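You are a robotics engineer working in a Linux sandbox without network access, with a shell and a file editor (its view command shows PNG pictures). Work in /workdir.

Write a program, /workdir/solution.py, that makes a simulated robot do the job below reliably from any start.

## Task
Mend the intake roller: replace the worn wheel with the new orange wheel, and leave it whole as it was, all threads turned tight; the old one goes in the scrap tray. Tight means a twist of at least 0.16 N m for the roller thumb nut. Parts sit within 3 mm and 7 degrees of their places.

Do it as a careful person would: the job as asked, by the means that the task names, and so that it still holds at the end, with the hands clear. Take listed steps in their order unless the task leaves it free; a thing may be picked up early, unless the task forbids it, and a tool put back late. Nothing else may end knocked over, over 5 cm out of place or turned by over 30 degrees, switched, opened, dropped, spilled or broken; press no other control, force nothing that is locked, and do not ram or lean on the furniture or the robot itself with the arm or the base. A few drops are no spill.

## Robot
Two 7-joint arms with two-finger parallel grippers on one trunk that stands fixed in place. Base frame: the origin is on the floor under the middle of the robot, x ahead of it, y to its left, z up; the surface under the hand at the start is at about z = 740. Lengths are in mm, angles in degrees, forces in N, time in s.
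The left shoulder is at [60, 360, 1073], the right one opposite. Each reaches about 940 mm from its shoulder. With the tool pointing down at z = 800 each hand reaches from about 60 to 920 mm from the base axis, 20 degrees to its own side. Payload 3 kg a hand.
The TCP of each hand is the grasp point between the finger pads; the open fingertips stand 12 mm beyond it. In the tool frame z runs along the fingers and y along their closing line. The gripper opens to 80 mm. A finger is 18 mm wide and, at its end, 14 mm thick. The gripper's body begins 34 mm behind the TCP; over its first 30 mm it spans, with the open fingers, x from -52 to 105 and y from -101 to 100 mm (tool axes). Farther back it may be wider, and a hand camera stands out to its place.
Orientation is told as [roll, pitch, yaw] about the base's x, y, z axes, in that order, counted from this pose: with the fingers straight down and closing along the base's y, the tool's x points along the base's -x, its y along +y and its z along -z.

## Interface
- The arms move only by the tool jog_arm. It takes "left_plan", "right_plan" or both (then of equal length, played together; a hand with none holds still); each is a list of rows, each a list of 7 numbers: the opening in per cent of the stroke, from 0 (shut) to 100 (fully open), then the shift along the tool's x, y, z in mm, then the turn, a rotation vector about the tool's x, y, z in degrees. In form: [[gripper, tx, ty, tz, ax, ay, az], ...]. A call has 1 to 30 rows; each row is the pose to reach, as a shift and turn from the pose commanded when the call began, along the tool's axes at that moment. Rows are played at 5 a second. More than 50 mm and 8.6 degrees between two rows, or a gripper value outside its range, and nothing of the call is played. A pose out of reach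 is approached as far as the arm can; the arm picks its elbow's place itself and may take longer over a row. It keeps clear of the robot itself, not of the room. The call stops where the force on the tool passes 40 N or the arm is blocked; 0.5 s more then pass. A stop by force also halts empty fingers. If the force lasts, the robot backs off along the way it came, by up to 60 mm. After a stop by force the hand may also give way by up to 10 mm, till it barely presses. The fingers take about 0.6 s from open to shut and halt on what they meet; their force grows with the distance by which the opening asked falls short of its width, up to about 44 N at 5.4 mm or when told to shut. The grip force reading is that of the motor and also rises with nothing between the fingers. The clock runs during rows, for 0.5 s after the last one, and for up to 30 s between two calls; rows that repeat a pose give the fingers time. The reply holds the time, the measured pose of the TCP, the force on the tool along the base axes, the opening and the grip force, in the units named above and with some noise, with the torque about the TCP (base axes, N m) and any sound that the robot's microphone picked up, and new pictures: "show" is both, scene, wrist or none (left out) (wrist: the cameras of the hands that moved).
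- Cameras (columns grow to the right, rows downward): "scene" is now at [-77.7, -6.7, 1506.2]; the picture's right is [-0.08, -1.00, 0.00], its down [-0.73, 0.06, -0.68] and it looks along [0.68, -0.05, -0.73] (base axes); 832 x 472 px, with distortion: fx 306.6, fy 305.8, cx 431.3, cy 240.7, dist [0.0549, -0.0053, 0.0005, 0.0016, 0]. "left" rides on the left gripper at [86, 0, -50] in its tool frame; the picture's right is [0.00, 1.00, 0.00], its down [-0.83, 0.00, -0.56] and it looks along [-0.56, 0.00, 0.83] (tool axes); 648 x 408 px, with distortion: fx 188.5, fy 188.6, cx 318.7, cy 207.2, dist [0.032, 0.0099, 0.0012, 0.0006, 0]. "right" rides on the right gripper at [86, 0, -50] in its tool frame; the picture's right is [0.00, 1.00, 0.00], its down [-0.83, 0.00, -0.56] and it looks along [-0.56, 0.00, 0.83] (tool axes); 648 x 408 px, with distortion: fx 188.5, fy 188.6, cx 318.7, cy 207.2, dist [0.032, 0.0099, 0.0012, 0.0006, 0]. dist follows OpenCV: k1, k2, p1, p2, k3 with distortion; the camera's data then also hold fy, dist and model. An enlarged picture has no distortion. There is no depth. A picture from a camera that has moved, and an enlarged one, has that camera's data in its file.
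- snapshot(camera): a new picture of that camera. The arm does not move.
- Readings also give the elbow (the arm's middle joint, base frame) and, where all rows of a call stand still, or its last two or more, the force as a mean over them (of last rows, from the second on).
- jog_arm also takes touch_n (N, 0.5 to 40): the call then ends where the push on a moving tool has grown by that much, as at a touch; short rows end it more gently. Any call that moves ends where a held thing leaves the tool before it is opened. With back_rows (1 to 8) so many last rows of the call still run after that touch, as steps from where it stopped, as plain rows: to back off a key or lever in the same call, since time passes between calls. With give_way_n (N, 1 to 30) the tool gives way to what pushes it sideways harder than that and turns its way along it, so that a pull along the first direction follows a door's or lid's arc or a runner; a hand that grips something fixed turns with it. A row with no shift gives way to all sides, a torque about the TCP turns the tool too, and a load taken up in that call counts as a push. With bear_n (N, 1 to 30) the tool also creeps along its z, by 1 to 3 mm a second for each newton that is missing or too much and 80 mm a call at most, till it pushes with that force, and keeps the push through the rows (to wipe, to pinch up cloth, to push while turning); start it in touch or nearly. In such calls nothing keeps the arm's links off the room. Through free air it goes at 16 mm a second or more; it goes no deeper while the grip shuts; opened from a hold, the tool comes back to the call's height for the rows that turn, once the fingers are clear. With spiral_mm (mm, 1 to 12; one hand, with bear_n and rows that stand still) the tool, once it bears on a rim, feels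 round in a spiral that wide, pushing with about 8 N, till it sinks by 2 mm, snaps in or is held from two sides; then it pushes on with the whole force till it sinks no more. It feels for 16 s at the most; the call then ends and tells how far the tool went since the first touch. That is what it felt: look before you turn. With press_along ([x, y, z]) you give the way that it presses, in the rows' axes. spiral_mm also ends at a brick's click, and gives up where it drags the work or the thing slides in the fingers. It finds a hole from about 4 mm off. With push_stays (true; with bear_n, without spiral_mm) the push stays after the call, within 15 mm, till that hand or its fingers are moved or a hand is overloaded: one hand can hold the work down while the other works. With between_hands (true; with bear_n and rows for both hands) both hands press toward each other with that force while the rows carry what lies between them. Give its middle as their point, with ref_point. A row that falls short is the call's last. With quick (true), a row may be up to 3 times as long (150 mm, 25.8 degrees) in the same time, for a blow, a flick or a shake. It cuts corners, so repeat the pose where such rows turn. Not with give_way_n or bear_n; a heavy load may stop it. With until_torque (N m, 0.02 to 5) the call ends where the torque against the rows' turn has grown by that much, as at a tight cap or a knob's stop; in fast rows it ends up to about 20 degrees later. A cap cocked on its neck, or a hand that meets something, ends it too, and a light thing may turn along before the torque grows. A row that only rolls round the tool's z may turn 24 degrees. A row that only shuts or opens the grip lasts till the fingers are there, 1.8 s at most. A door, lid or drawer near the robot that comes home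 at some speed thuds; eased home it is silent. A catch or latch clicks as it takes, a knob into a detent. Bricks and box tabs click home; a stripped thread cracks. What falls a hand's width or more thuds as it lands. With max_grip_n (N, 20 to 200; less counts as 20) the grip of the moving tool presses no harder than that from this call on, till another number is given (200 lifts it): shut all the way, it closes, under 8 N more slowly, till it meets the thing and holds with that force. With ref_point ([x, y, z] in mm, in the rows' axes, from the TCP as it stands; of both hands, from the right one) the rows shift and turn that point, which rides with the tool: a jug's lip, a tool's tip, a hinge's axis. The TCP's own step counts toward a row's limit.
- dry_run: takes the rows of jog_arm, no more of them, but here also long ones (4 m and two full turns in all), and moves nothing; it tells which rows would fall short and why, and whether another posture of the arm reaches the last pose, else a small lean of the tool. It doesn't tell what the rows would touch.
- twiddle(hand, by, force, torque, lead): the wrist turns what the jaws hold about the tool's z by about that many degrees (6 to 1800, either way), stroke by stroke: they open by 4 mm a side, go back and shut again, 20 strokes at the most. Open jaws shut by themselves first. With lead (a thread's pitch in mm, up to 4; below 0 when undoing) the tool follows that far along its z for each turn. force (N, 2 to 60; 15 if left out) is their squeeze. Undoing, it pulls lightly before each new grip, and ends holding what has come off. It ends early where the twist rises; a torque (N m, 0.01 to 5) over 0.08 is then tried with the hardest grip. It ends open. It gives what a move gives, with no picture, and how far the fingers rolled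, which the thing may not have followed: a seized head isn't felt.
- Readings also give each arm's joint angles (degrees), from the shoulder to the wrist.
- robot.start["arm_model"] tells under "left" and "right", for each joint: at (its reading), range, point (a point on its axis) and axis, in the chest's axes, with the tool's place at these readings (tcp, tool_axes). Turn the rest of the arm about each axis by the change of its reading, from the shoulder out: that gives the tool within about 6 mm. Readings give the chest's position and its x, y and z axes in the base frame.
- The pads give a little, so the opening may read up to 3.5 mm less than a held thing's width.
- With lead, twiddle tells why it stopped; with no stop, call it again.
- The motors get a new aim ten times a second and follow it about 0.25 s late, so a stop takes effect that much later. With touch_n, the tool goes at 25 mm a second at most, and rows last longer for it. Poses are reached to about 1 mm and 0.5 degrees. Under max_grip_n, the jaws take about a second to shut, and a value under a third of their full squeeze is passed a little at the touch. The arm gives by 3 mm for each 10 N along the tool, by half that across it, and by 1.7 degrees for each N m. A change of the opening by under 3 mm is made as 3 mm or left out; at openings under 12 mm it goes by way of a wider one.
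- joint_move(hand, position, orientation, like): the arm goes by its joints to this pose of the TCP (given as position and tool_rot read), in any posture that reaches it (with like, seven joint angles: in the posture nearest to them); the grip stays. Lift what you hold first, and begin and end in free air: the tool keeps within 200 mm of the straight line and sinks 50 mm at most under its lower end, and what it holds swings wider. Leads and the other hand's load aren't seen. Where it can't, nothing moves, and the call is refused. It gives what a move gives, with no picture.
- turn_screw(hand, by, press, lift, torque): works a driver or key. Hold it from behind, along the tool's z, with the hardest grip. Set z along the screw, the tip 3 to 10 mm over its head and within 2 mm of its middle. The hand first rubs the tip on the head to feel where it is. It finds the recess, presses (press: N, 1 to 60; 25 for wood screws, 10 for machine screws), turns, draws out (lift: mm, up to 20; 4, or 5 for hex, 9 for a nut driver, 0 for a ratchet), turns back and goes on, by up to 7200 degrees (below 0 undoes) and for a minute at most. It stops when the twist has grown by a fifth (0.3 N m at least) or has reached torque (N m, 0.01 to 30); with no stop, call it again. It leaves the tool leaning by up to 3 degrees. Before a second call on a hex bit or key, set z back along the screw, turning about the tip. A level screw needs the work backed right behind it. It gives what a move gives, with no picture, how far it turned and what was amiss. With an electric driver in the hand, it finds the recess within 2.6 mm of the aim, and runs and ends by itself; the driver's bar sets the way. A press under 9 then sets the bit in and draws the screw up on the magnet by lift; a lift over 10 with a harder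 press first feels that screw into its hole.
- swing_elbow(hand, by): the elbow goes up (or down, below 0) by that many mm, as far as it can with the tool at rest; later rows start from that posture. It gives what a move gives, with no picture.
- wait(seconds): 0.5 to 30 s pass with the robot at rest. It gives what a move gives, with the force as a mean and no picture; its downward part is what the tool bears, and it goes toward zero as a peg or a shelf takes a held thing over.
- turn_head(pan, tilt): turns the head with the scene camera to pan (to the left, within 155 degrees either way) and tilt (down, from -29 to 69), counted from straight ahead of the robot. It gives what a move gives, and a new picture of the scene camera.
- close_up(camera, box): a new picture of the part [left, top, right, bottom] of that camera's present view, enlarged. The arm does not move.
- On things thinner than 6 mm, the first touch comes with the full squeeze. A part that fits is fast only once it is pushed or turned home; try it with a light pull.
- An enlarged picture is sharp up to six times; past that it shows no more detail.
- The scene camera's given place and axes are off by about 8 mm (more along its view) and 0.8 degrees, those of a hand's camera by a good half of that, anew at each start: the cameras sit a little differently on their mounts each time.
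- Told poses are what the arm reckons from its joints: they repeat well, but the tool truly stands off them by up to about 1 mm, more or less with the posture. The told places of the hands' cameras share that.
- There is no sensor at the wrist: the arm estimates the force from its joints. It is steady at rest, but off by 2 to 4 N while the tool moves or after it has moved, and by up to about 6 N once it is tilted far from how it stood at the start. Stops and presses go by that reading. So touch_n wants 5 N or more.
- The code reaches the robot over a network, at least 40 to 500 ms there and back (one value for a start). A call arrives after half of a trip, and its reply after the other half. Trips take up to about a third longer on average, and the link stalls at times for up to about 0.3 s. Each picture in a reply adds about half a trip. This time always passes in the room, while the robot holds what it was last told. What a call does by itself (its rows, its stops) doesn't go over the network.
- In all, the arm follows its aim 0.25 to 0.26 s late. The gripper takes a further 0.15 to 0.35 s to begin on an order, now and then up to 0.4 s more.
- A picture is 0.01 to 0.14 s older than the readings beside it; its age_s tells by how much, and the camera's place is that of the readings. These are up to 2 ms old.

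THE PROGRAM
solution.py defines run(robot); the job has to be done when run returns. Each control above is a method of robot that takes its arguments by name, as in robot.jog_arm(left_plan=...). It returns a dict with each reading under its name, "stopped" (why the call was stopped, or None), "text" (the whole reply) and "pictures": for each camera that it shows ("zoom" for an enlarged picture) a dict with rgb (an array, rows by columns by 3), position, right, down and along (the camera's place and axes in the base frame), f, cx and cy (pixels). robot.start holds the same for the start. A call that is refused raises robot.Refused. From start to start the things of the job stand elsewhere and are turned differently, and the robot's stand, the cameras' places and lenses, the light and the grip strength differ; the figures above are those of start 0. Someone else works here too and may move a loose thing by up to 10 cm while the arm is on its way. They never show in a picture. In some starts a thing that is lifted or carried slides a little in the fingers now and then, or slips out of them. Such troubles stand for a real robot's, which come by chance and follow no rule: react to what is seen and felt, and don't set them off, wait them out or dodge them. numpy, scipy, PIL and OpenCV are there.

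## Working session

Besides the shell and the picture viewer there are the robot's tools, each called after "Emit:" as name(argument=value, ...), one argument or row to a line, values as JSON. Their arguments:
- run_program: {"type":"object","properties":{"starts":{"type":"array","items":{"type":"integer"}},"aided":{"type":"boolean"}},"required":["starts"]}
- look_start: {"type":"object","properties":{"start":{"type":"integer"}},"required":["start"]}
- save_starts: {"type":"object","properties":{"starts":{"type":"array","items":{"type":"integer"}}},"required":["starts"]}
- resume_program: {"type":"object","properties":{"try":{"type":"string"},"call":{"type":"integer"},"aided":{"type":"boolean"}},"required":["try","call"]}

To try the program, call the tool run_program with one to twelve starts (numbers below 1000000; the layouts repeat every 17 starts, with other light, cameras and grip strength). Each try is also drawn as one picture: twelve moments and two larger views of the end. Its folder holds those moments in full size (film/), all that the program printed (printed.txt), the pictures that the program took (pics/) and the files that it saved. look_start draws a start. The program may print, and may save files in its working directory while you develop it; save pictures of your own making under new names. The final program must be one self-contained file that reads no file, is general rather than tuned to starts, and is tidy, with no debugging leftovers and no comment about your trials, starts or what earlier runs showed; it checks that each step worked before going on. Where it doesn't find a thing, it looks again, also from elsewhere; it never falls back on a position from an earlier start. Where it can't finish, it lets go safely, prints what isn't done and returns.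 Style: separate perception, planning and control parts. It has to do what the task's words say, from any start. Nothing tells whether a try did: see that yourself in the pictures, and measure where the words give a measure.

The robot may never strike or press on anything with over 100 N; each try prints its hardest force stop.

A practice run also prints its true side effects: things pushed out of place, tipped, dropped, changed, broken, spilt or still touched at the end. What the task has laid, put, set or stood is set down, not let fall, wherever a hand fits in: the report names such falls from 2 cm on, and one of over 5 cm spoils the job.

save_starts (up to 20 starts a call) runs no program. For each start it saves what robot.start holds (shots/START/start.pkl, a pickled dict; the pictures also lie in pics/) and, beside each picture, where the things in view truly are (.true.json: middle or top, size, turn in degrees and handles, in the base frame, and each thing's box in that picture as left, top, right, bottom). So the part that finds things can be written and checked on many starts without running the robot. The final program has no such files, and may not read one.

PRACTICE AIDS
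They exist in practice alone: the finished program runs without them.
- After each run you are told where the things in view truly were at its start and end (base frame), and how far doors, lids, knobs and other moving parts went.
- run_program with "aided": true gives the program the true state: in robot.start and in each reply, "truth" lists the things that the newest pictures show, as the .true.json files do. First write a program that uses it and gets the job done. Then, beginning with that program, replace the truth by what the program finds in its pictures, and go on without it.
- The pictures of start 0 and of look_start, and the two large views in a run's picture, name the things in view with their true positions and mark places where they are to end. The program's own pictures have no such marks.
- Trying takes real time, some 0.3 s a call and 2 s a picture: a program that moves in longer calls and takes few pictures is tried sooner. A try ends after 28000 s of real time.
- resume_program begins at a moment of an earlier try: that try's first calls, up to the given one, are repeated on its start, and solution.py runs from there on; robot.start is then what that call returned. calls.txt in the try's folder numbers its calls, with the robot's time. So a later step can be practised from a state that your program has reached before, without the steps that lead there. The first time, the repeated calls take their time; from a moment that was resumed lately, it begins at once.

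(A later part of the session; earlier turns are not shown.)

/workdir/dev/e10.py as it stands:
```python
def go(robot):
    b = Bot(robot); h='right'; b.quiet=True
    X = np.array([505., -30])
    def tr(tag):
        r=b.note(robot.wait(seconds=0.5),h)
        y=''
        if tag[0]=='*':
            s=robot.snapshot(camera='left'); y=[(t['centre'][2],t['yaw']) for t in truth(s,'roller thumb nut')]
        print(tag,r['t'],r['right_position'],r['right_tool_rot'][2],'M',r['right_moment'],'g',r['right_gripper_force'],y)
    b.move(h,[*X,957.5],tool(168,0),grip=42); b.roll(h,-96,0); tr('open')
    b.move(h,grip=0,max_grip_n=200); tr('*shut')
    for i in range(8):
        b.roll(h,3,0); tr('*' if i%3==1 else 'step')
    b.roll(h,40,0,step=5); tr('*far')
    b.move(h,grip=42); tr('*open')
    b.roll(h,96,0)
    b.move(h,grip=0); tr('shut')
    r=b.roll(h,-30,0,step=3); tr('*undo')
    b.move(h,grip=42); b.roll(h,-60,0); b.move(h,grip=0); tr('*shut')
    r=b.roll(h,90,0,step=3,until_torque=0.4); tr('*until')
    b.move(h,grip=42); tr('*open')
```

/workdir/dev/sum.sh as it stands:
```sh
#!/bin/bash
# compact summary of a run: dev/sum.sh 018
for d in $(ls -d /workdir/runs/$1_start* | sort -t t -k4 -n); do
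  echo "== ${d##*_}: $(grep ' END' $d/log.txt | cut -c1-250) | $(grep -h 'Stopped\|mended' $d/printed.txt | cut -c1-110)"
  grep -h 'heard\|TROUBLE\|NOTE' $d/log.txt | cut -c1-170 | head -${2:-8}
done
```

Emit:
run_program(
  starts=[100,101,102,103,104,105,106,107,108,109,110,111],
)

```text
start 100: the program ran to its end; ended at 623 s after 394 calls; force stops 0; side effects: none; picture: runs/032_start100/film.png
truly, at the start (base frame, mm): roller pulley middle [505.0, 70.0, 787.0], turned -90.0 degrees; green wheel middle [505.0, 70.0, 826.0], turned -90.0 degrees; orange wheel middle [523.0, -63.0, 746.0], turned -145.0 degrees; green wheel middle [505.0, 70.0, 901.0], turned -90.0 degrees; roller spacer middle [505.0, 70.0, 920.0], turned -90.0 degrees; roller bearing middle [505.0, 70.0, 937.0], turned -90.0 degrees; roller thumb nut middle [505.0, 70.0, 950.0], turned -90.0 degrees; worn wheel middle [505.0, 70.0, 864.0], turned -90.0 degrees; rol scrap top [447.0, 203.0, 744.0], turned -83.0 degrees; relay middle [559.0, -260.0, 765.0], turned 0.0 degrees; orange breaker middle [503.0, -260.0, 764.0], turned 0.0 degrees
truly, at the end (base frame, mm): roller pulley middle [505.0, 70.0, 787.0], turned -90.0 degrees; green wheel middle [505.0, 70.0, 826.0], turned -90.0 degrees; orange wheel middle [505.0, 70.0, 863.0], turned -90.0 degrees; green wheel middle [505.0, 70.0, 901.0], turned -90.0 degrees; roller spacer middle [505.0, 70.0, 920.0], turned 150.0 degrees; roller bearing middle [505.0, 70.0, 937.0], turned -90.0 degrees; roller thumb nut middle [505.0, 70.0, 950.0], turned 115.0 degrees; worn wheel middle [445.0, 201.0, 750.0], turned 60.0 degrees; rol scrap top [445.0, 201.0, 744.0], turned -83.0 degrees; scrap tray middle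 [445.0, 201.0, 754.0], turned -83.0 degrees; shim tin middle [395.0, 375.0, 749.0], turned -102.0 degrees; fuse pack middle [505.0, 375.0, 749.0], turned -4.0 degrees; green spares carton right side middle [450.0, 457.0, 741.0], turned to 0.0 degrees (shut 90.0, open 0.0); green spares carton right front ear middle [365.0, 457.0, 741.0], turned to -0.0 degrees (shut 90.0, open 0.0); green spares carton right back ear middle [533.0, 457.0, 741.0], turned to 0.0 degrees (shut 90.0, open 0.0); roller leaflet middle [788.0, 122.0, 873.0], turned -85.0 degrees
truly, parts that move: green spares carton right side turns from 90 (shut) to 0 (open) degrees: 0 at the start, 0 to 0 on the way, 0 at the end; green spares carton right front ear turns from 90 (shut) to 0 (open) degrees: -0 at the start, -0 to -0 on the way, -0 at the end; green spares carton right back ear turns from 90 (shut) to 0 (open) degrees: 0 at the start, 0 to 0 on the way, 0 at the end
The roller is mended and the worn wheel is in the scrap tray.

start 101: the program ran to its end; ended at 612 s after 396 calls; force stops 0; side effects: none; picture: runs/032_start101/film.png
truly, at the start (base frame, mm): roller pulley middle [605.0, -30.0, 787.0], turned -90.0 degrees; green wheel middle [605.0, -30.0, 826.0], turned -90.0 degrees; orange wheel middle [699.0, -69.0, 746.0], turned 175.0 degrees; green wheel middle [605.0, -30.0, 901.0], turned -90.0 degrees; roller spacer middle [605.0, -30.0, 920.0], turned -90.0 degrees; roller bearing middle [605.0, -30.0, 937.0], turned -90.0 degrees; roller thumb nut middle [605.0, -30.0, 950.0], turned -90.0 degrees; worn wheel middle [605.0, -30.0, 864.0], turned -90.0 degrees; rol scrap top [650.0, 168.0, 744.0], turned -110.0 degrees
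truly, at the end (base frame, mm): roller pulley middle [605.0, -30.0, 787.0], turned -90.0 degrees; green wheel middle [605.0, -30.0, 826.0], turned -90.0 degrees; orange wheel middle [605.0, -30.0, 863.0], turned 150.0 degrees; green wheel middle [605.0, -30.0, 901.0], turned 150.0 degrees; roller spacer middle [605.0, -30.0, 920.0], turned -90.0 degrees; roller bearing middle [605.0, -30.0, 937.0], turned -150.0 degrees; roller thumb nut middle [605.0, -30.0, 950.0], turned -83.0 degrees; worn wheel middle [652.0, 165.0, 750.0], turned -100.0 degrees; rol scrap top [651.0, 169.0, 744.0], turned -110.0 degrees; scrap tray middle [651.0, 169.0, 754.0], turned -110.0 degrees; fuse pack middle [605.0, 275.0, 749.0], turned -4.0 degrees; shim tin middle [495.0, 275.0, 749.0], turned -102.0 degrees; green spares carton right back ear middle [633.0, 357.0, 741.0], turned to 0.0 degrees (shut 90.0, open 0.0); green spares carton right lid wing middle [714.0, 367.0, 741.0], turned to 0.0 degrees (shut 90.0, open 0.0); green spares carton right side middle [550.0, 357.0, 741.0], turned to 0.0 degrees (shut 90.0, open 0.0); green spares carton right front ear middle [465.0, 357.0, 741.0], turned to -0.0 degrees (shut 90.0, open 0.0)
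truly, parts that move: green spares carton right back ear turns from 90 (shut) to 0 (open) degrees: 0 at the start, 0 to 0 on the way, 0 at the end; green spares carton right side turns from 90 (shut) to 0 (open) degrees: 0 at the start, 0 to 0 on the way, 0 at the end; green spares carton right lid wing turns from 90 (shut) to 0 (open) degrees: 0 at the start, 0 to 0 on the way, 0 at the end; green spares carton right front ear turns from 90 (shut) to 0 (open) degrees: -0 at the start, -0 to -0 on the way, -0 at the end
The roller is mended and the worn wheel is in the scrap tray.

start 102: the program ran to its end; ended at 653 s after 432 calls; force stops 0; side effects: none; picture: runs/032_start102/film.png
truly, at the start (base frame, mm): roller pulley middle [505.0, -30.0, 787.0], turned -90.0 degrees; green wheel middle [505.0, -30.0, 826.0], turned -90.0 degrees; orange wheel middle [581.0, -73.0, 746.0], turned -171.0 degrees; roller spacer middle [505.0, -30.0, 882.0], turned -90.0 degrees; green wheel middle [505.0, -30.0, 901.0], turned -90.0 degrees; roller spacer middle [505.0, -30.0, 920.0], turned -90.0 degrees; roller bearing middle [505.0, -30.0, 937.0], turned -90.0 degrees; roller thumb nut middle [505.0, -30.0, 950.0], turned -90.0 degrees; worn wheel middle [505.0, -30.0, 864.0], turned -90.0 degrees; rol scrap top [583.0, 95.0, 744.0], turned -88.0 degrees; fuse pack middle [505.0, 275.0, 749.0], turned -4.0 degrees; green spares carton right back ear middle [533.0, 357.0, 741.0], turned to 0.0 degrees (shut 90.0, open 0.0); shim tin middle [395.0, 275.0, 749.0], turned -102.0 degrees; green spares carton right lid wing middle [614.0, 367.0, 741.0], turned to 0.0 degrees (shut 90.0, open 0.0); green spares carton right side middle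 [450.0, 357.0, 741.0], turned to 0.0 degrees (shut 90.0, open 0.0); scrap tray middle [583.0, 95.0, 754.0], turned -88.0 degrees
truly, at the end (base frame, mm): roller pulley middle [505.0, -30.0, 787.0], turned -90.0 degrees; green wheel middle [505.0, -30.0, 826.0], turned -90.0 degrees; orange wheel middle [505.0, -30.0, 863.0], turned 150.0 degrees; roller spacer middle [505.0, -30.0, 882.0], turned -90.0 degrees; green wheel middle [505.0, -30.0, 901.0], turned -90.0 degrees; roller spacer middle [505.0, -30.0, 920.0], turned -90.0 degrees; roller bearing middle [505.0, -30.0, 937.0], turned -89.0 degrees; roller thumb nut middle [505.0, -30.0, 950.0], turned 32.0 degrees; worn wheel middle [586.0, 95.0, 750.0], turned -91.0 degrees; rol scrap top [585.0, 93.0, 744.0], turned -88.0 degrees; scrap tray middle [585.0, 93.0, 754.0], turned -88.0 degrees; fuse pack middle [505.0, 275.0, 749.0], turned -4.0 degrees; roller leaflet middle [837.0, -11.0, 873.0], turned -79.0 degrees; shim tin middle [395.0, 275.0, 749.0], turned -102.0 degrees; green spares carton right back ear middle [533.0, 357.0, 741.0], turned to 0.0 degrees (shut 90.0, open 0.0); green spares carton right lid wing middle [614.0, 367.0, 741.0], turned to 0.0 degrees (shut 90.0, open 0.0)
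truly, parts that move: green spares carton right back ear turns from 90 (shut) to 0 (open) degrees: 0 at the start, 0 to 0 on the way, 0 at the end; green spares carton right lid wing turns from 90 (shut) to 0 (open) degrees: 0 at the start, 0 to 0 on the way, 0 at the end; green spares carton right side turns from 90 (shut) to 0 (open) degrees: 0 at the start, 0 to 0 on the way, 0 at the end; green spares carton right front ear turns from 90 (shut) to 0 (open) degrees: -0 at the start, -0 to -0 on the way, -0 at the end
The roller is mended and the worn wheel is in the scrap tray.

start 103: the program ran to its end; ended at 723 s after 403 calls; force stops 0; side effects: none; picture: runs/032_start103/film.png
truly, at the start (base frame, mm): roller pulley middle [505.0, 70.0, 787.0], turned -90.0 degrees; green wheel middle [505.0, 70.0, 826.0], turned -90.0 degrees; roller spacer middle [505.0, 70.0, 845.0], turned -90.0 degrees; orange wheel middle [582.0, -66.0, 746.0], turned -29.0 degrees; roller spacer middle [505.0, 70.0, 882.0], turned -90.0 degrees; green wheel middle [505.0, 70.0, 901.0], turned -90.0 degrees; roller spacer middle [505.0, 70.0, 920.0], turned -90.0 degrees; roller bearing middle [505.0, 70.0, 937.0], turned -90.0 degrees; roller thumb nut middle [505.0, 70.0, 950.0], turned -90.0 degrees; worn wheel middle [505.0, 70.0, 864.0], turned -90.0 degrees; rol scrap top [486.0, 199.0, 744.0], turned -65.0 degrees; fuse pack middle [505.0, 375.0, 749.0], turned -4.0 degrees; green spares carton right back ear middle [533.0, 457.0, 741.0], turned to 0.0 degrees (shut 90.0, open 0.0); green spares carton right side middle [450.0, 457.0, 741.0], turned to 0.0 degrees (shut 90.0, open 0.0); green spares carton right lid wing middle [614.0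, 467.0, 741.0], turned to 0.0 degrees (shut 90.0, open 0.0); shim tin middle [395.0, 375.0, 749.0], turned -102.0 degrees
truly, at the end (base frame, mm): roller pulley middle [505.0, 70.0, 787.0], turned -90.0 degrees; green wheel middle [505.0, 70.0, 826.0], turned -90.0 degrees; orange wheel middle [505.0, 70.0, 863.0], turned 30.0 degrees; green wheel middle [505.0, 70.0, 901.0], turned -90.0 degrees; roller spacer middle [505.0, 70.0, 920.0], turned 150.0 degrees; roller bearing middle [505.0, 70.0, 937.0], turned -150.0 degrees; roller thumb nut middle [505.0, 70.0, 950.0], turned 159.0 degrees; worn wheel middle [485.0, 198.0, 750.0], turned 108.0 degrees; rol scrap top [484.0, 196.0, 744.0], turned -65.0 degrees; scrap tray middle [484.0, 196.0, 754.0], turned -65.0 degrees; fuse pack middle [505.0, 375.0, 749.0], turned -4.0 degrees; shim tin middle [395.0, 375.0, 749.0], turned -102.0 degrees; green spares carton right side middle [450.0, 457.0, 741.0], turned to 0.0 degrees (shut 90.0, open 0.0); green spares carton right back ear middle [533.0, 457.0, 741.0], turned to 0.0 degrees (shut 90.0, open 0.0); roller leaflet middle [780.0, 31.0, 873.0], turned -98.0 degrees; green spares carton right front ear middle [365.0, 457.0, 741.0], turned to -0.0 degrees (shut 90.0, open 0.0)
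truly, parts that move: green spares carton right back ear turns from 90 (shut) to 0 (open) degrees: 0 at the start, 0 to 0 on the way, 0 at the end; green spares carton right side turns from 90 (shut) to 0 (open) degrees: 0 at the start, 0 to 0 on the way, 0 at the end; green spares carton right lid wing turns from 90 (shut) to 0 (open) degrees: 0 at the start, 0 to 0 on the way, 0 at the end; green spares carton right front ear turns from 90 (shut) to 0 (open) degrees: -0 at the start, -0 to -0 on the way, -0 at the end
The roller is mended and the worn wheel is in the scrap tray.

start 104: the program ran to its end; ended at 686 s after 446 calls; force stops 0; side effects: none; picture: runs/032_start104/film.png
truly, at the start (base frame, mm): roller pulley middle [705.0, -230.0, 787.0], turned -90.0 degrees; green wheel middle [705.0, -230.0, 826.0], turned -90.0 degrees; orange wheel middle [597.0, -240.0, 746.0], turned -46.0 degrees; green wheel middle [705.0, -230.0, 901.0], turned -90.0 degrees; roller spacer middle [705.0, -230.0, 920.0], turned -90.0 degrees; roller bearing middle [705.0, -230.0, 937.0], turned -90.0 degrees; roller thumb nut middle [705.0, -230.0, 950.0], turned -90.0 degrees; worn wheel middle [705.0, -230.0, 864.0], turned -90.0 degrees; rol scrap top [793.0, -280.0, 744.0], turned 92.0 degrees
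truly, at the end (base frame, mm): roller pulley middle [705.0, -230.0, 787.0], turned -90.0 degrees; green wheel middle [705.0, -230.0, 826.0], turned -90.0 degrees; orange wheel middle [705.0, -230.0, 863.0], turned -90.0 degrees; green wheel middle [705.0, -230.0, 901.0], turned -90.0 degrees; roller spacer middle [705.0, -230.0, 920.0], turned -150.0 degrees; roller bearing middle [705.0, -230.0, 937.0], turned -91.0 degrees; roller thumb nut middle [705.0, -230.0, 950.0], turned 10.0 degrees; worn wheel middle [788.0, -283.0, 750.0], turned -40.0 degrees; rol scrap top [794.0, -280.0, 744.0], turned 92.0 degrees; roller leaflet middle [972.0, -256.0, 873.0], turned -89.0 degrees; scrap tray middle [794.0, -280.0, 754.0], turned 92.0 degrees; relay middle [759.0, -560.0, 765.0], turned 0.0 degrees; orange breaker middle [703.0, -560.0, 764.0], turned 0.0 degrees; orange breaker middle [663.0, -560.0, 764.0], turned 0.0 degrees; breaker holder middle [655.0, -560.0, 749.0], turned 0.0 degrees; green breaker middle [623.0, -560.0, 764.0], turned 0.0 degrees
truly, parts that move: green spares carton right side turns from 90 (shut) to 0 (open) degrees: 0 at the start, 0 to 0 on the way, 0 at the end; green spares carton right front ear turns from 90 (shut) to 0 (open) degrees: -0 at the start, -0 to -0 on the way, -0 at the end; green spares carton right back ear turns from 90 (shut) to 0 (open) degrees: 0 at the start, 0 to 0 on the way, 0 at the end; green spares carton right lid wing turns from 90 (shut) to 0 (open) degrees: 0 at the start, 0 to 0 on the way, 0 at the end; green spares carton wall top turns from 90 (shut) to 0 (open) degrees: -0 at the start, -0 to -0 on the way, -0 at the end
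The roller is mended and the worn wheel is in the scrap tray.

start 105: the program ran to its end; ended at 599 s after 417 calls; force stops 0; side effects: none; picture: runs/032_start105/film.png
truly, at the start (base frame, mm): roller pulley middle [655.0, -130.0, 787.0], turned -90.0 degrees; green wheel middle [655.0, -130.0, 826.0], turned -90.0 degrees; roller spacer middle [655.0, -130.0, 845.0], turned -90.0 degrees; orange wheel middle [679.0, -308.0, 746.0], turned -87.0 degrees; roller spacer middle [655.0, -130.0, 882.0], turned -90.0 degrees; green wheel middle [655.0, -130.0, 901.0], turned -90.0 degrees; roller spacer middle [655.0, -130.0, 920.0], turned -90.0 degrees; roller bearing middle [655.0, -130.0, 937.0], turned -90.0 degrees; roller thumb nut middle [655.0, -130.0, 950.0], turned -90.0 degrees; worn wheel middle [655.0, -130.0, 864.0], turned -90.0 degrees; rol scrap top [626.0, 61.0, 744.0], turned -97.0 degrees; orange breaker middle [493.0, -460.0, 764.0], turned 0.0 degrees; yellow breaker middle [533.0, -460.0, 764.0], turned 0.0 degrees; green breaker middle [573.0, -460.0, 764.0], turned 0.0 degrees; orange breaker middle [613.0, -460.0, 764.0], turned 0.0 degrees; orange breaker middle [653.0, -460.0, 764.0], turned 0.0 degrees
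truly, at the end (base frame, mm): roller pulley middle [655.0, -130.0, 787.0], turned -90.0 degrees; green wheel middle [655.0, -130.0, 826.0], turned -90.0 degrees; roller spacer middle [655.0, -130.0, 845.0], turned -90.0 degrees; orange wheel middle [655.0, -130.0, 863.0], turned -90.0 degrees; green wheel middle [655.0, -130.0, 901.0], turned -90.0 degrees; roller spacer middle [655.0, -130.0, 920.0], turned -90.0 degrees; roller bearing middle [655.0, -130.0, 937.0], turned -91.0 degrees; roller thumb nut middle [655.0, -130.0, 950.0], turned -151.0 degrees; worn wheel middle [623.0, 61.0, 750.0], turned -68.0 degrees; rol scrap top [627.0, 59.0, 744.0], turned -96.0 degrees; scrap tray middle [627.0, 59.0, 754.0], turned -96.0 degrees; fuse pack middle [655.0, 175.0, 749.0], turned -4.0 degrees; shim tin middle [545.0, 175.0, 749.0], turned -102.0 degrees; green spares carton right side middle [600.0, 257.0, 741.0], turned to 0.0 degrees (shut 90.0, open 0.0); green spares carton right back ear middle [683.0, 257.0, 741.0], turned to 0.0 degrees (shut 90.0, open 0.0); green spares carton right front ear middle [515.0, 257.0, 741.0], turned to -0.0 degrees (shut 90.0, open 0.0)
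truly, parts that move: green spares carton right front ear turns from 90 (shut) to 0 (open) degrees: -0 at the start, -0 to -0 on the way, -0 at the end; green spares carton right side turns from 90 (shut) to 0 (open) degrees: 0 at the start, 0 to 0 on the way, 0 at the end; green spares carton right lid wing turns from 90 (shut) to 0 (open) degrees: 0 at the start, 0 to 0 on the way, 0 at the end; green spares carton right back ear turns from 90 (shut) to 0 (open) degrees: 0 at the start, 0 to 0 on the way, 0 at the end
The roller is mended and the worn wheel is in the scrap tray.

start 106: the program ran to its end; ended at 657 s after 437 calls; force stops 0; side effects: none; picture: runs/032_start106/film.png
truly, at the start (base frame, mm): roller pulley middle [655.0, -80.0, 787.0], turned -90.0 degrees; green wheel middle [655.0, -80.0, 826.0], turned -90.0 degrees; roller spacer middle [655.0, -80.0, 845.0], turned -90.0 degrees; orange wheel middle [768.0, -131.0, 746.0], turned 113.0 degrees; roller spacer middle [655.0, -80.0, 882.0], turned -90.0 degrees; green wheel middle [655.0, -80.0, 901.0], turned -90.0 degrees; roller spacer middle [655.0, -80.0, 920.0], turned -90.0 degrees; roller bearing middle [655.0, -80.0, 937.0], turned -90.0 degrees; roller thumb nut middle [655.0, -80.0, 950.0], turned -90.0 degrees; worn wheel middle [655.0, -80.0, 864.0], turned -90.0 degrees; rol scrap top [715.0, 55.0, 744.0], turned -85.0 degrees; green breaker middle [573.0, -410.0, 764.0], turned 0.0 degrees; yellow breaker middle [533.0, -410.0, 764.0], turned 0.0 degrees; orange breaker middle [613.0, -410.0, 764.0], turned 0.0 degrees; orange breaker middle [493.0, -410.0, 764.0], turned 0.0 degrees; orange breaker middle [653.0, -410.0, 764.0], turned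 0.0 degrees
truly, at the end (base frame, mm): roller pulley middle [655.0, -80.0, 787.0], turned -90.0 degrees; green wheel middle [655.0, -80.0, 826.0], turned -90.0 degrees; roller spacer middle [655.0, -80.0, 845.0], turned -90.0 degrees; orange wheel middle [655.0, -80.0, 863.0], turned 150.0 degrees; roller spacer middle [655.0, -80.0, 882.0], turned -90.0 degrees; green wheel middle [655.0, -80.0, 901.0], turned -90.0 degrees; roller spacer middle [655.0, -80.0, 920.0], turned -90.0 degrees; roller bearing middle [655.0, -80.0, 937.0], turned -90.0 degrees; roller thumb nut middle [655.0, -80.0, 950.0], turned 132.0 degrees; worn wheel middle [715.0, 57.0, 750.0], turned -72.0 degrees; rol scrap top [716.0, 55.0, 744.0], turned -85.0 degrees; scrap tray middle [716.0, 55.0, 754.0], turned -85.0 degrees; fuse pack middle [655.0, 225.0, 749.0], turned -4.0 degrees; shim tin middle [545.0, 225.0, 749.0], turned -102.0 degrees; roller leaflet middle [966.0, -127.0, 873.0], turned -78.0 degrees; green spares carton right back ear middle [683.0, 307.0, 741.0], turned to 0.0 degrees (shut 90.0, open 0.0)
truly, parts that move: green spares carton right side turns from 90 (shut) to 0 (open) degrees: 0 at the start, 0 to 0 on the way, 0 at the end; green spares carton right front ear turns from 90 (shut) to 0 (open) degrees: -0 at the start, -0 to -0 on the way, -0 at the end; green spares carton right back ear turns from 90 (shut) to 0 (open) degrees: 0 at the start, 0 to 0 on the way, 0 at the end; green spares carton right lid wing turns from 90 (shut) to 0 (open) degrees: 0 at the start, 0 to 0 on the way, 0 at the end
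The roller is mended and the worn wheel is in the scrap tray.

start 107: the program ran to its end; ended at 699 s after 390 calls; force stops 0; side effects: none; picture: runs/032_start107/film.png
truly, at the start (base frame, mm): roller pulley middle [555.0, -80.0, 787.0], turned -90.0 degrees; green wheel middle [555.0, -80.0, 826.0], turned -90.0 degrees; orange wheel middle [519.0, -229.0, 746.0], turned -177.0 degrees; roller spacer middle [555.0, -80.0, 882.0], turned -90.0 degrees; green wheel middle [555.0, -80.0, 901.0], turned -90.0 degrees; roller spacer middle [555.0, -80.0, 920.0], turned -90.0 degrees; roller bearing middle [555.0, -80.0, 937.0], turned -90.0 degrees; roller thumb nut middle [555.0, -80.0, 950.0], turned -90.0 degrees; worn wheel middle [555.0, -80.0, 864.0], turned -90.0 degrees; rol scrap top [673.0, -29.0, 744.0], turned -17.0 degrees
truly, at the end (base frame, mm): roller pulley middle [555.0, -80.0, 787.0], turned -90.0 degrees; green wheel middle [555.0, -80.0, 826.0], turned -90.0 degrees; orange wheel middle [555.0, -80.0, 863.0], turned 150.0 degrees; roller spacer middle [555.0, -80.0, 882.0], turned -90.0 degrees; green wheel middle [555.0, -80.0, 901.0], turned -90.0 degrees; roller spacer middle [555.0, -80.0, 920.0], turned -90.0 degrees; roller bearing middle [555.0, -80.0, 937.0], turned -150.0 degrees; roller thumb nut middle [555.0, -80.0, 950.0], turned 86.0 degrees; worn wheel middle [675.0, -30.0, 750.0], turned 102.0 degrees; rol scrap top [671.0, -27.0, 744.0], turned -17.0 degrees; scrap tray middle [671.0, -27.0, 754.0], turned -17.0 degrees; roller leaflet middle [903.0, -40.0, 873.0], turned -96.0 degrees; fuse pack middle [555.0, 225.0, 749.0], turned -4.0 degrees; shim tin middle [445.0, 225.0, 749.0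], turned -102.0 degrees; green spares carton right lid wing middle [664.0, 317.0, 741.0], turned to 0.0 degrees (shut 90.0, open 0.0); green spares carton right back ear middle [583.0, 307.0, 741.0], turned to 0.0 degrees (shut 90.0, open 0.0)
truly, parts that move: green spares carton right side turns from 90 (shut) to 0 (open) degrees: 0 at the start, 0 to 0 on the way, 0 at the end; green spares carton right front ear turns from 90 (shut) to 0 (open) degrees: -0 at the start, -0 to -0 on the way, -0 at the end; green spares carton right back ear turns from 90 (shut) to 0 (open) degrees: 0 at the start, 0 to 0 on the way, 0 at the end; green spares carton right lid wing turns from 90 (shut) to 0 (open) degrees: 0 at the start, 0 to 0 on the way, 0 at the end
The roller is mended and the worn wheel is in the scrap tray.

start 108: the program ran to its end; ended at 641 s after 401 calls; force stops 0; side effects: none; picture: runs/032_start108/film.png
truly, at the start (base frame, mm): roller pulley middle [605.0, -230.0, 787.0], turned -90.0 degrees; green wheel middle [605.0, -230.0, 826.0], turned -90.0 degrees; orange wheel middle [515.0, -289.0, 746.0], turned -83.0 degrees; roller spacer middle [605.0, -230.0, 882.0], turned -90.0 degrees; green wheel middle [605.0, -230.0, 901.0], turned -90.0 degrees; roller spacer middle [605.0, -230.0, 920.0], turned -90.0 degrees; roller bearing middle [605.0, -230.0, 937.0], turned -90.0 degrees; roller thumb nut middle [605.0, -230.0, 950.0], turned -90.0 degrees; worn wheel middle [605.0, -230.0, 864.0], turned -90.0 degrees; rol scrap top [573.0, -86.0, 744.0], turned -56.0 degrees; yellow breaker middle [483.0, -560.0, 764.0], turned 0.0 degrees; orange breaker middle [443.0, -560.0, 764.0], turned 0.0 degrees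; green breaker middle [523.0, -560.0, 764.0], turned 0.0 degrees; orange breaker middle [563.0, -560.0, 764.0], turned 0.0 degrees; orange breaker middle [603.0, -560.0, 764.0], turned 0.0 degrees; breaker holder middle [555.0, -560.0, 749.0], turned 0.0 degrees
truly, at the end (base frame, mm): roller pulley middle [605.0, -230.0, 787.0], turned -90.0 degrees; green wheel middle [605.0, -230.0, 826.0], turned -90.0 degrees; orange wheel middle [605.0, -230.0, 863.0], turned -90.0 degrees; green wheel middle [605.0, -230.0, 901.0], turned -90.0 degrees; roller spacer middle [605.0, -230.0, 920.0], turned -91.0 degrees; roller bearing middle [605.0, -230.0, 937.0], turned -90.0 degrees; roller thumb nut middle [605.0, -230.0, 950.0], turned 59.0 degrees; worn wheel middle [572.0, -84.0, 750.0], turned -128.0 degrees; rol scrap top [573.0, -88.0, 744.0], turned -56.0 degrees; scrap tray middle [573.0, -88.0, 754.0], turned -56.0 degrees; fuse pack middle [605.0, 75.0, 749.0], turned -4.0 degrees; shim tin middle [495.0, 75.0, 749.0], turned -102.0 degrees; green spares carton right side middle [550.0, 157.0, 741.0], turned to 0.0 degrees (shut 90.0, open 0.0); green spares carton right back ear middle [633.0, 157.0, 741.0], turned to 0.0 degrees (shut 90.0, open 0.0); green spares carton right front ear middle [465.0, 157.0, 741.0], turned to -0.0 degrees (shut 90.0, open 0.0); green spares carton right lid wing middle [714.0, 167.0, 741.0], turned to 0.0 degrees (shut 90.0, open 0.0)
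truly, parts that move: green spares carton right front ear turns from 90 (shut) to 0 (open) degrees: -0 at the start, -0 to -0 on the way, -0 at the end; green spares carton right side turns from 90 (shut) to 0 (open) degrees: 0 at the start, 0 to 0 on the way, 0 at the end; green spares carton right back ear turns from 90 (shut) to 0 (open) degrees: 0 at the start, 0 to 0 on the way, 0 at the end; green spares carton right lid wing turns from 90 (shut) to 0 (open) degrees: 0 at the start, 0 to 0 on the way, 0 at the end
The roller is mended and the worn wheel is in the scrap tray.

start 109: the program ran to its end; ended at 683 s after 399 calls; force stops 0; side effects: none; picture: runs/032_start109/film.png
truly, at the start (base frame, mm): roller pulley middle [655.0, -80.0, 787.0], turned -90.0 degrees; green wheel middle [655.0, -80.0, 826.0], turned -90.0 degrees; roller spacer middle [655.0, -80.0, 845.0], turned -90.0 degrees; orange wheel middle [651.0, -338.0, 746.0], turned 96.0 degrees; roller spacer middle [655.0, -80.0, 882.0], turned -90.0 degrees; green wheel middle [655.0, -80.0, 901.0], turned -90.0 degrees; roller spacer middle [655.0, -80.0, 920.0], turned -90.0 degrees; roller bearing middle [655.0, -80.0, 937.0], turned -90.0 degrees; roller thumb nut middle [655.0, -80.0, 950.0], turned -90.0 degrees; worn wheel middle [655.0, -80.0, 864.0], turned -90.0 degrees; rol scrap top [773.0, -157.0, 744.0], turned 174.0 degrees; shim tin middle [545.0, 225.0, 749.0], turned -102.0 degrees; fuse pack middle [655.0, 225.0, 749.0], turned -4.0 degrees; green spares carton right front ear middle [515.0, 307.0, 741.0], turned to -0.0 degrees (shut 90.0, open 0.0); green spares carton right side middle [600.0, 307.0, 741.0], turned to 0.0 degrees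 (shut 90.0, open 0.0)
truly, at the end (base frame, mm): roller pulley middle [655.0, -80.0, 787.0], turned -90.0 degrees; green wheel middle [655.0, -80.0, 826.0], turned -90.0 degrees; roller spacer middle [655.0, -80.0, 845.0], turned -90.0 degrees; orange wheel middle [655.0, -80.0, 863.0], turned 150.0 degrees; roller spacer middle [655.0, -80.0, 882.0], turned -90.0 degrees; green wheel middle [655.0, -80.0, 901.0], turned -90.0 degrees; roller spacer middle [655.0, -80.0, 920.0], turned -90.0 degrees; roller bearing middle [655.0, -80.0, 937.0], turned -89.0 degrees; roller thumb nut middle [655.0, -80.0, 950.0], turned 75.0 degrees; worn wheel middle [773.0, -151.0, 750.0], turned -72.0 degrees; rol scrap top [776.0, -159.0, 744.0], turned 173.0 degrees; scrap tray middle [776.0, -159.0, 754.0], turned 173.0 degrees; roller leaflet middle [972.0, -35.0, 873.0], turned -83.0 degrees; relay middle [709.0, -410.0, 765.0], turned 0.0 degrees; orange breaker middle [653.0, -410.0, 764.0], turned 0.0 degrees; orange breaker middle [613.0, -410.0, 764.0], turned 0.0 degrees
truly, parts that move: green spares carton right front ear turns from 90 (shut) to 0 (open) degrees: -0 at the start, -0 to -0 on the way, -0 at the end; green spares carton right side turns from 90 (shut) to 0 (open) degrees: 0 at the start, 0 to 0 on the way, 0 at the end; green spares carton right back ear turns from 90 (shut) to 0 (open) degrees: 0 at the start, 0 to 0 on the way, 0 at the end
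The roller is mended and the worn wheel is in the scrap tray.

start 110: the program ran to its end; ended at 777 s after 407 calls; force stops 0; side effects: none; picture: runs/032_start110/film.png
truly, at the start (base frame, mm): roller pulley middle [705.0, -130.0, 787.0], turned -90.0 degrees; green wheel middle [705.0, -130.0, 826.0], turned -90.0 degrees; roller spacer middle [705.0, -130.0, 845.0], turned -90.0 degrees; orange wheel middle [841.0, -120.0, 746.0], turned 159.0 degrees; roller spacer middle [705.0, -130.0, 882.0], turned -90.0 degrees; green wheel middle [705.0, -130.0, 901.0], turned -90.0 degrees; roller spacer middle [705.0, -130.0, 920.0], turned -90.0 degrees; roller bearing middle [705.0, -130.0, 937.0], turned -90.0 degrees; roller thumb nut middle [705.0, -130.0, 950.0], turned -90.0 degrees; worn wheel middle [705.0, -130.0, 864.0], turned -90.0 degrees; rol scrap top [645.0, 5.0, 744.0], turned -78.0 degrees; orange breaker middle [543.0, -460.0, 764.0], turned 0.0 degrees; yellow breaker middle [583.0, -460.0, 764.0], turned 0.0 degrees; green breaker middle [623.0, -460.0, 764.0], turned 0.0 degrees
truly, at the end (base frame, mm): roller pulley middle [705.0, -130.0, 787.0], turned -90.0 degrees; green wheel middle [705.0, -130.0, 826.0], turned -90.0 degrees; orange wheel middle [705.0, -130.0, 863.0], turned 150.0 degrees; green wheel middle [705.0, -130.0, 901.0], turned -90.0 degrees; roller spacer middle [705.0, -130.0, 920.0], turned -90.0 degrees; roller bearing middle [705.0, -130.0, 937.0], turned -90.0 degrees; roller thumb nut middle [705.0, -130.0, 950.0], turned 49.0 degrees; worn wheel middle [647.0, 6.0, 750.0], turned -111.0 degrees; rol scrap top [648.0, 4.0, 744.0], turned -78.0 degrees; scrap tray middle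 [648.0, 4.0, 754.0], turned -78.0 degrees; shim tin middle [595.0, 175.0, 749.0], turned -102.0 degrees; fuse pack middle [705.0, 175.0, 749.0], turned -4.0 degrees; green spares carton right side middle [650.0, 257.0, 741.0], turned to 0.0 degrees (shut 90.0, open 0.0); green spares carton right front ear middle [565.0, 257.0, 741.0], turned to -0.0 degrees (shut 90.0, open 0.0); green spares carton right back ear middle [733.0, 257.0, 741.0], turned to 0.0 degrees (shut 90.0, open 0.0); green spares carton right lid wing middle [814.0, 268.0, 741.0], turned to 0.0 degrees (shut 90.0, open 0.0)
truly, parts that move: green spares carton right front ear turns from 90 (shut) to 0 (open) degrees: -0 at the start, -0 to -0 on the way, -0 at the end; green spares carton right side turns from 90 (shut) to 0 (open) degrees: 0 at the start, 0 to 0 on the way, 0 at the end; green spares carton right back ear turns from 90 (shut) to 0 (open) degrees: 0 at the start, 0 to 0 on the way, 0 at the end; green spares carton right lid wing turns from 90 (shut) to 0 (open) degrees: 0 at the start, 0 to 0 on the way, 0 at the end
The roller is mended and the worn wheel is in the scrap tray.

start 111: the program ran to its end; ended at 713 s after 420 calls; force stops 0; side effects: none; picture: runs/032_start111/film.png
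truly, at the start (base frame, mm): roller pulley middle [755.0, 20.0, 787.0], turned -90.0 degrees; green wheel middle [755.0, 20.0, 826.0], turned -90.0 degrees; orange wheel middle [852.0, 40.0, 746.0], turned -89.0 degrees; roller spacer middle [755.0, 20.0, 882.0], turned -90.0 degrees; green wheel middle [755.0, 20.0, 901.0], turned -90.0 degrees; roller spacer middle [755.0, 20.0, 920.0], turned -90.0 degrees; roller bearing middle [755.0, 20.0, 937.0], turned -90.0 degrees; roller thumb nut middle [755.0, 20.0, 950.0], turned -90.0 degrees; worn wheel middle [755.0, 20.0, 864.0], turned -90.0 degrees; rol scrap top [775.0, 189.0, 744.0], turned -54.0 degrees; orange breaker middle [593.0, -310.0, 764.0], turned 0.0 degrees; yellow breaker middle [633.0, -310.0, 764.0], turned 0.0 degrees; green breaker middle [673.0, -310.0, 764.0], turned 0.0 degrees; orange breaker middle [713.0, -310.0, 764.0], turned 0.0 degrees; orange breaker middle [753.0, -310.0, 764.0], turned 0.0 degrees; breaker holder middle [705.0, -310.0, 749.0], turned 0.0 degrees
truly, at the end (base frame, mm): roller bearing middle [755.0, 20.0, 774.0], turned -90.0 degrees; roller pulley middle [755.0, 20.0, 787.0], turned -90.0 degrees; roller spacer middle [755.0, 20.0, 807.0], turned -90.0 degrees; green wheel middle [755.0, 20.0, 826.0], turned -90.0 degrees; roller spacer middle [755.0, 20.0, 845.0], turned -90.0 degrees; orange wheel middle [755.0, 20.0, 863.0], turned -30.0 degrees; roller spacer middle [755.0, 21.0, 882.0], turned -90.0 degrees; green wheel middle [755.0, 21.0, 901.0], turned -90.0 degrees; roller spacer middle [755.0, 20.0, 920.0], turned -90.0 degrees; roller bearing middle [755.0, 20.0, 937.0], turned -90.0 degrees; roller thumb nut middle [755.0, 20.0, 950.0],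 turned 4.0 degrees; worn wheel middle [776.0, 190.0, 750.0], turned -121.0 degrees; rol scrap top [776.0, 188.0, 744.0], turned -54.0 degrees; scrap tray middle [776.0, 188.0, 754.0], turned -54.0 degrees; fuse pack middle [755.0, 325.0, 749.0], turned -4.0 degrees; shim tin middle [645.0, 325.0, 749.0], turned -102.0 degrees
truly, parts that move: green spares carton right front ear turns from 90 (shut) to 0 (open) degrees: -0 at the start, -0 to -0 on the way, -0 at the end; green spares carton right side turns from 90 (shut) to 0 (open) degrees: 0 at the start, 0 to 0 on the way, 0 at the end; green spares carton right back ear turns from 90 (shut) to 0 (open) degrees: 0 at the start, 0 to 0 on the way, 0 at the end; green spares carton right lid wing turns from 90 (shut) to 0 (open) degrees: 0 at the start, 0 to 0 on the way, 0 at the end
The roller is mended and the worn wheel is in the scrap tray.
```

```bash
cd /workdir; dev/sum.sh 032 5; for d in runs/032_*; do echo -n "${d##*_} "; grep until_torque $d/moves.txt | tail -2 | sed 's/.*M \(\[[^]]*\]\).* \(True\|False\)$/\1 \2/' | tr '\n' ' '; echo; done
```

```text
== start100: [394] t=622.6 END | The roller is mended and the worn wheel is in the scrap tray.
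== start101: [396] t=611.9 END | The roller is mended and the worn wheel is in the scrap tray.
== start102: [432] t=652.4 END | The roller is mended and the worn wheel is in the scrap tray.
[171] t=249.4 NOTE slid 7.7 0.5
[298] t=457.7 TROUBLE the bearing has moved pick_up <- fetch <- bring_to_stud <- put_on
== start103: [403] t=722.2 END | The roller is mended and the worn wheel is in the scrap tray.
== start104: [446] t=685.5 END | The roller is mended and the worn wheel is in the scrap tray.
[276] t=434.6 TROUBLE the green wheel does not go onto the shaft put_on <- <module> <- _run_code <- _run_module_as_main
[278] t=437.0 TROUBLE the part slipped out of the hand play <- move <- rise <- get_clear <- recover
[291] t=453.2 NOTE slid 5.9 0.2
== start105: [417] t=598.2 END | The roller is mended and the worn wheel is in the scrap tray.
== start106: [437] t=656.0 END | The roller is mended and the worn wheel is in the scrap tray.
[325] t=488.3 NOTE slid 5.1 2.5
[325] t=488.3 TROUBLE the thumb nut has slid in the fingers bring_to_stud <- screw_on <- <module> <- _run_code
== start107: [390] t=697.5 END | The roller is mended and the worn wheel is in the scrap tray.
[169] t=295.9 NOTE slid 8.0 8.1
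== start108: [401] t=640.8 END | The roller is mended and the worn wheel is in the scrap tray.
[310] t=491.2    TEXT heard: thud | stopped in row 4 (right hand): the held thing left the tool; the commanded pose is now the measured one
[310] t=491.2 TROUBLE the part slipped out of the hand play <- move <- travel <- bring_to_stud <- screw_on
== start109: [399] t=681.3 END | The roller is mended and the worn wheel is in the scrap tray.
== start110: [407] t=775.0 END | The roller is mended and the worn wheel is in the scrap tray.
[202] t=359.2 NOTE drag right orange wheel
== start111: [420] t=712.0 END | The roller is mended and the worn wheel is in the scrap tray.
[201] t=316.2 NOTE drag left orange wheel
[211] t=344.5 NOTE drag left orange wheel
[248] t=430.8 TROUBLE the spacer has moved pick_up <- fetch <- bring_to_stud <- put_on
start100 [0.0, 0.24, -0.11] True [0.03, 0.08, -0.25] True 
start101 [-0.35, -0.01, -0.16] True [-0.17, 0.24, -0.26] True 
start102 [-0.21, -0.29, 0.1] True [-0.08, -0.17, -0.13] True 
start103 [0.16, 0.32, 0.08] True [0.05, 0.24, -0.17] True 
start104 [-0.07, 0.17, -0.17] True [0.06, 0.15, -0.22] True 
start105 [-0.03, 0.11, -0.1] True [0.09, 0.12, -0.08] True 
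start106 [0.22, -0.04, -0.24] True [0.06, 0.08, 0.12] True 
start107 [0.12, -0.14, 0.1] True [0.01, 0.08, -0.08] True 
start108 [0.12, -0.03, -0.08] True [0.0, 0.12, 0.03] True 
start109 [-0.02, 0.34, -0.17] True [0.08, 0.36, -0.14] True 
start110 [-0.21, 0.21, -0.06] True [0.04, -0.38, -0.08] True 
start111 [-0.06, -0.18, -0.04] True [0.01, -0.27, -0.25] True 
```

View /workdir/runs/032_start111/film.png

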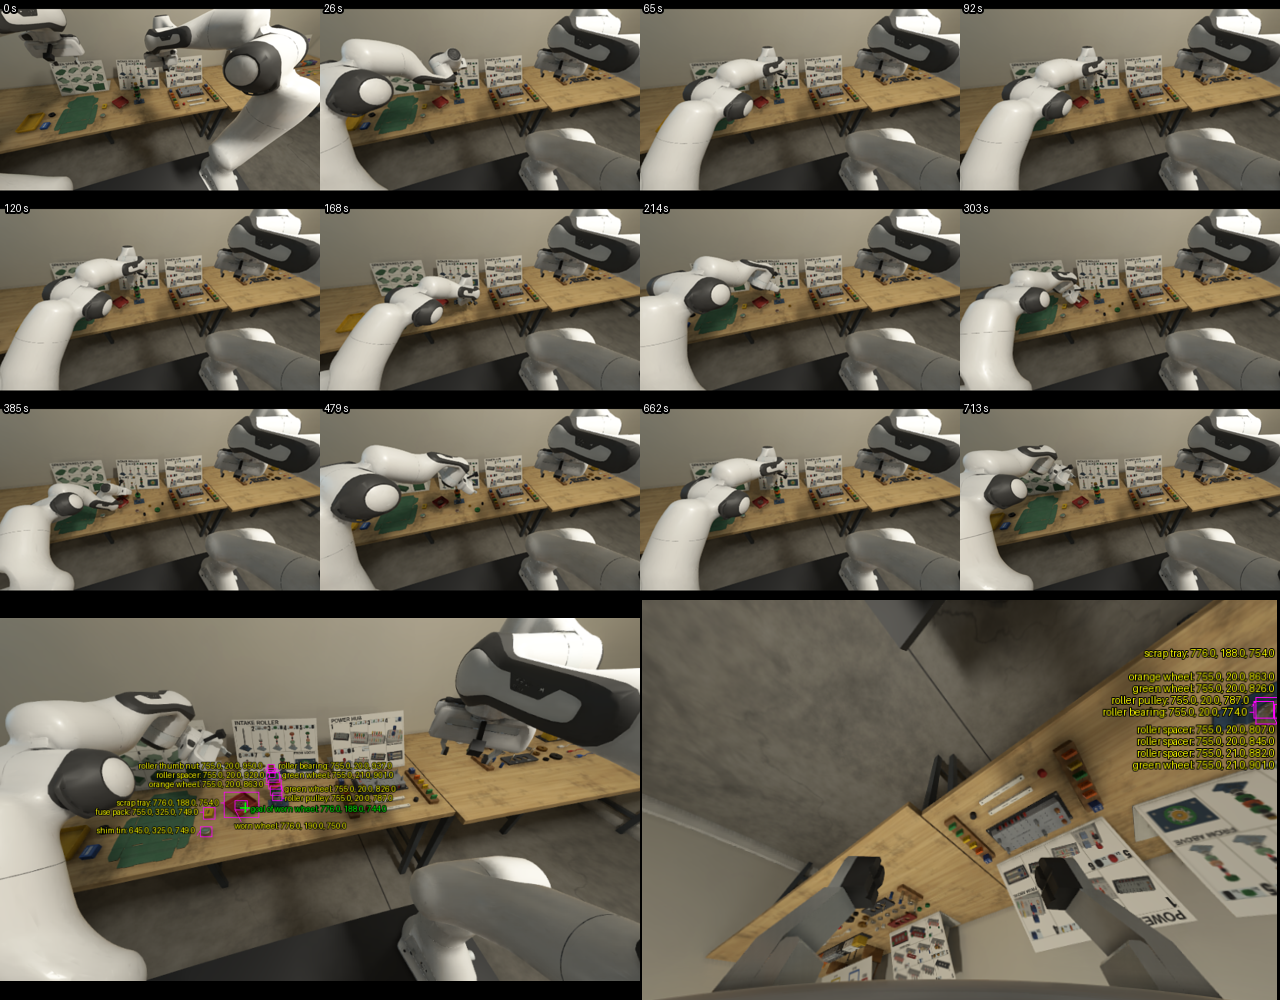

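```bash
cd /workdir; for s in 106 108; do echo == $s; n=$(grep until_torque runs/032_start$s/moves.txt | tail -1 | cut -d' ' -f1); awk -v n=$n '$1>=n-10 && $1<=n+2' runs/032_start$s/moves.txt | sed 's/\[[-0-9, ]*\] \(True\|False\)$/\1/' | cut -c1-200; grep TEXT runs/032_start$s/log.txt | tail -2; done; grep -l until_torque dev/*.py
```

```text
== 106
418 633.9 right 2 {} [655.9, -80.8, 957.5] [0.1, 0.1, -133.6] F [0.0, 0.9, -1.4] M [0.01, -0.06, 0.05] o 35.8 0.1 False
419 634.9 right 2 {} [655.8, -80.2, 958.7] [-0.2, -0.1, -133.9] F [0.4, 0.8, -2.0] M [0.06, -0.1, 0.04] o 35.8 0.0 False
420 636.3 right 1 {'max_grip_n': 40.0} [655.2, -79.6, 958.1] [-0.2, -0.1, -133.9] F [-3.4, 0.6, -1.6] M [0.01, -0.11, 0.09] o 24.5 40.0 False
421 638.8 right 12 {'until_torque': 0.3} [655.3, -79.7, 957.6] [0.2, -0.1, 65.3] F [-1.2, -0.1, -1.4] M [0.22, -0.04, -0.24] o 24.5 39.6 True
422 640.0 right 1 {} [655.4, -79.7, 957.6] [0.2, -0.1, 65.8] F [-0.6, -1.1, -1.4] M [0.23, -0.03, -0.01] o 35.5 0.0 False
423 642.0 right 7 {} [654.9, -79.4, 957.5] [0.5, -0.1, -132.9] F [0.3, 0.1, -1.9] M [0.27, 0.09, 0.16] o 35.5 0.0 False
424 643.0 right 2 {} [656.3, -79.8, 957.7] [0.4, -0.1, -133.4] F [0.3, 0.7, -2.5] M [0.21, 0.05, 0.16] o 35.5 0.1 False
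425 644.0 right 2 {} [655.6, -81.1, 957.7] [-0.3, 0.0, -134.0] F [0.3, 1.5, -2.9] M [0.04, 0.08, 0.13] o 35.5 0.1 False
426 645.0 right 2 {} [655.6, -80.5, 957.6] [-0.3, 0.0, -133.5] F [0.3, 1.1, -2.7] M [0.09, -0.01, 0.09] o 35.5 0.0 False
427 646.4 right 1 {'max_grip_n': 40.0} [655.2, -80.1, 957.6] [-0.2, 0.2, -133.4] F [-4.0, 0.9, -2.2] M [0.16, 0.15, 0.1] o 24.8 40.2 False
428 650.2 right 21 {'until_torque': 0.3} [655.4, -80.0, 957.6] [-0.1, 0.1, -160.8] F [0.5, 3.4, -1.3] M [0.06, 0.08, 0.12] o 24.5 38.2 True
429 651.4 right 1 {} [655.5, -80.0, 957.6] [-0.1, 0.1, -160.6] F [0.8, 1.7, -1.6] M [0.06, 0.08, 0.23] o 41.5 0.3 False
430 652.4 right 2 {} [655.1, -80.4, 996.0] [-0.1, 0.1, -160.6] F [2.8, 0.8, -2.3] M [-0.05, 0.15, 0.14] o 41.5 0.1 False
[421] t=638.8    TEXT stopped in row 8 (right hand): the torque grew by the amount asked; the commanded pose is now the measured one
[428] t=650.2    TEXT stopped in row 10 (right hand): the torque grew by the amount asked; the commanded pose is now the measured one
== 108
382 618.5 right 12 {} [606.0, -229.2, 960.8] [0.1, 0.2, -154.9] F [0.7, -0.8, -1.7] M [-0.01, 0.06, 0.09] o 35.4 0.1 False
383 619.3 right 1 {} [606.1, -229.1, 960.9] [0.1, 0.2, -155.4] F [0.9, -0.9, -1.9] M [-0.04, 0.05, 0.07] o 35.4 0.1 False
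384 620.3 right 2 {} [606.3, -229.2, 959.9] [-0.2, -0.2, -155.4] F [1.3, -1.1, -1.6] M [0.04, 0.07, 0.05] o 35.4 0.1 False
385 621.3 right 2 {} [605.0, -228.8, 959.5] [0.1, 0.2, -155.4] F [1.3, -0.9, -1.5] M [0.04, 0.1, 0.05] o 35.4 0.0 False
386 622.7 right 1 {'max_grip_n': 40.0} [605.2, -229.0, 959.7] [0.1, 0.2, -155.4] F [1.4, -0.9, -1.3] M [0.0, 0.13, 0.05] o 24.7 35.8 False
387 626.8 right 12 {'until_torque': 0.3} [605.3, -229.6, 959.2] [0.2, -0.1, -74.8] F [1.4, -1.7, -0.3] M [0.12, -0.03, -0.08] o 24.7 35.7 True
388 628.0 right 1 {} [605.3, -229.6, 959.2] [0.2, -0.1, -74.8] F [1.0, -1.4, -0.4] M [0.11, -0.04, -0.01] o 35.6 0.0 False
389 631.0 right 12 {} [605.8, -229.5, 959.1] [0.3, -0.1, -155.1] F [0.3, -0.8, -0.4] M [-0.01, -0.01, 0.09] o 35.6 0.0 False
390 632.0 right 2 {} [605.7, -229.3, 959.2] [0.3, -0.1, -155.5] F [0.3, -1.0, -0.1] M [-0.05, 0.04, -0.02] o 35.6 0.1 False
391 633.4 right 1 {'max_grip_n': 40.0} [605.5, -228.9, 959.2] [0.3, -0.1, -155.5] F [0.4, -0.7, -0.1] M [-0.04, 0.06, 0.07] o 24.7 35.7 False
392 634.7 right 21 {'until_torque': 0.3} [605.6, -228.9, 959.2] [0.3, -0.2, -160.8] F [0.7, -0.5, 0.2] M [0.0, 0.12, 0.03] o 24.7 36.3 True
393 635.9 right 1 {} [605.6, -228.9, 959.2] [0.3, -0.1, -160.3] F [0.7, -0.5, 0.1] M [0.02, 0.09, 0.19] o 41.6 0.0 False
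394 636.9 right 2 {} [605.7, -229.2, 996.7] [0.3, -0.1, -160.4] F [0.5, -0.4, -0.7] M [-0.19, 0.05, -0.1] o 41.6 0.0 False
[387] t=626.8    TEXT stopped in row 12 (right hand): the torque grew by the amount asked; the commanded pose is now the measured one
[392] t=634.7    TEXT stopped in row 3 (right hand): the torque grew by the amount asked; the commanded pose is now the measured one
dev/e10.py
dev/e9.py
```

```bash
cd /workdir; grep -n -B6 -A12 until_torque dev/e10.py | cut -c1-220 | head -70; grep -l 'until_torque\|twiddle' runs/0[01]*/solution.py | head -20 | tr '\n' ' '
```

```text
14-    b.roll(h,40,0,step=5); tr('*far')
15-    b.move(h,grip=42); tr('*open')
16-    b.roll(h,96,0)
17-    b.move(h,grip=0); tr('shut')
18-    r=b.roll(h,-30,0,step=3); tr('*undo')
19-    b.move(h,grip=42); b.roll(h,-60,0); b.move(h,grip=0); tr('*shut')
20:    r=b.roll(h,90,0,step=3,until_torque=0.4); tr('*until')
21-    b.move(h,grip=42); tr('*open')
runs/004_start0/solution.py runs/005_start0/solution.py runs/012_start0/solution.py runs/013_start0/solution.py runs/015_start13/solution.py runs/015_start3/solution.py runs/016_start11/solution.py runs/016_start13/solution.py runs/016_start3/solution.py runs/016_start5/solution.py runs/017_start0/solution.py runs/017_start1/solution.py runs/017_start10/solution.py runs/017_start12/solution.py runs/017_start14/solution.py runs/017_start15/solution.py runs/017_start16/solution.py runs/017_start2/solution.py runs/017_start4/solution.py runs/017_start6/solution.py 
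```

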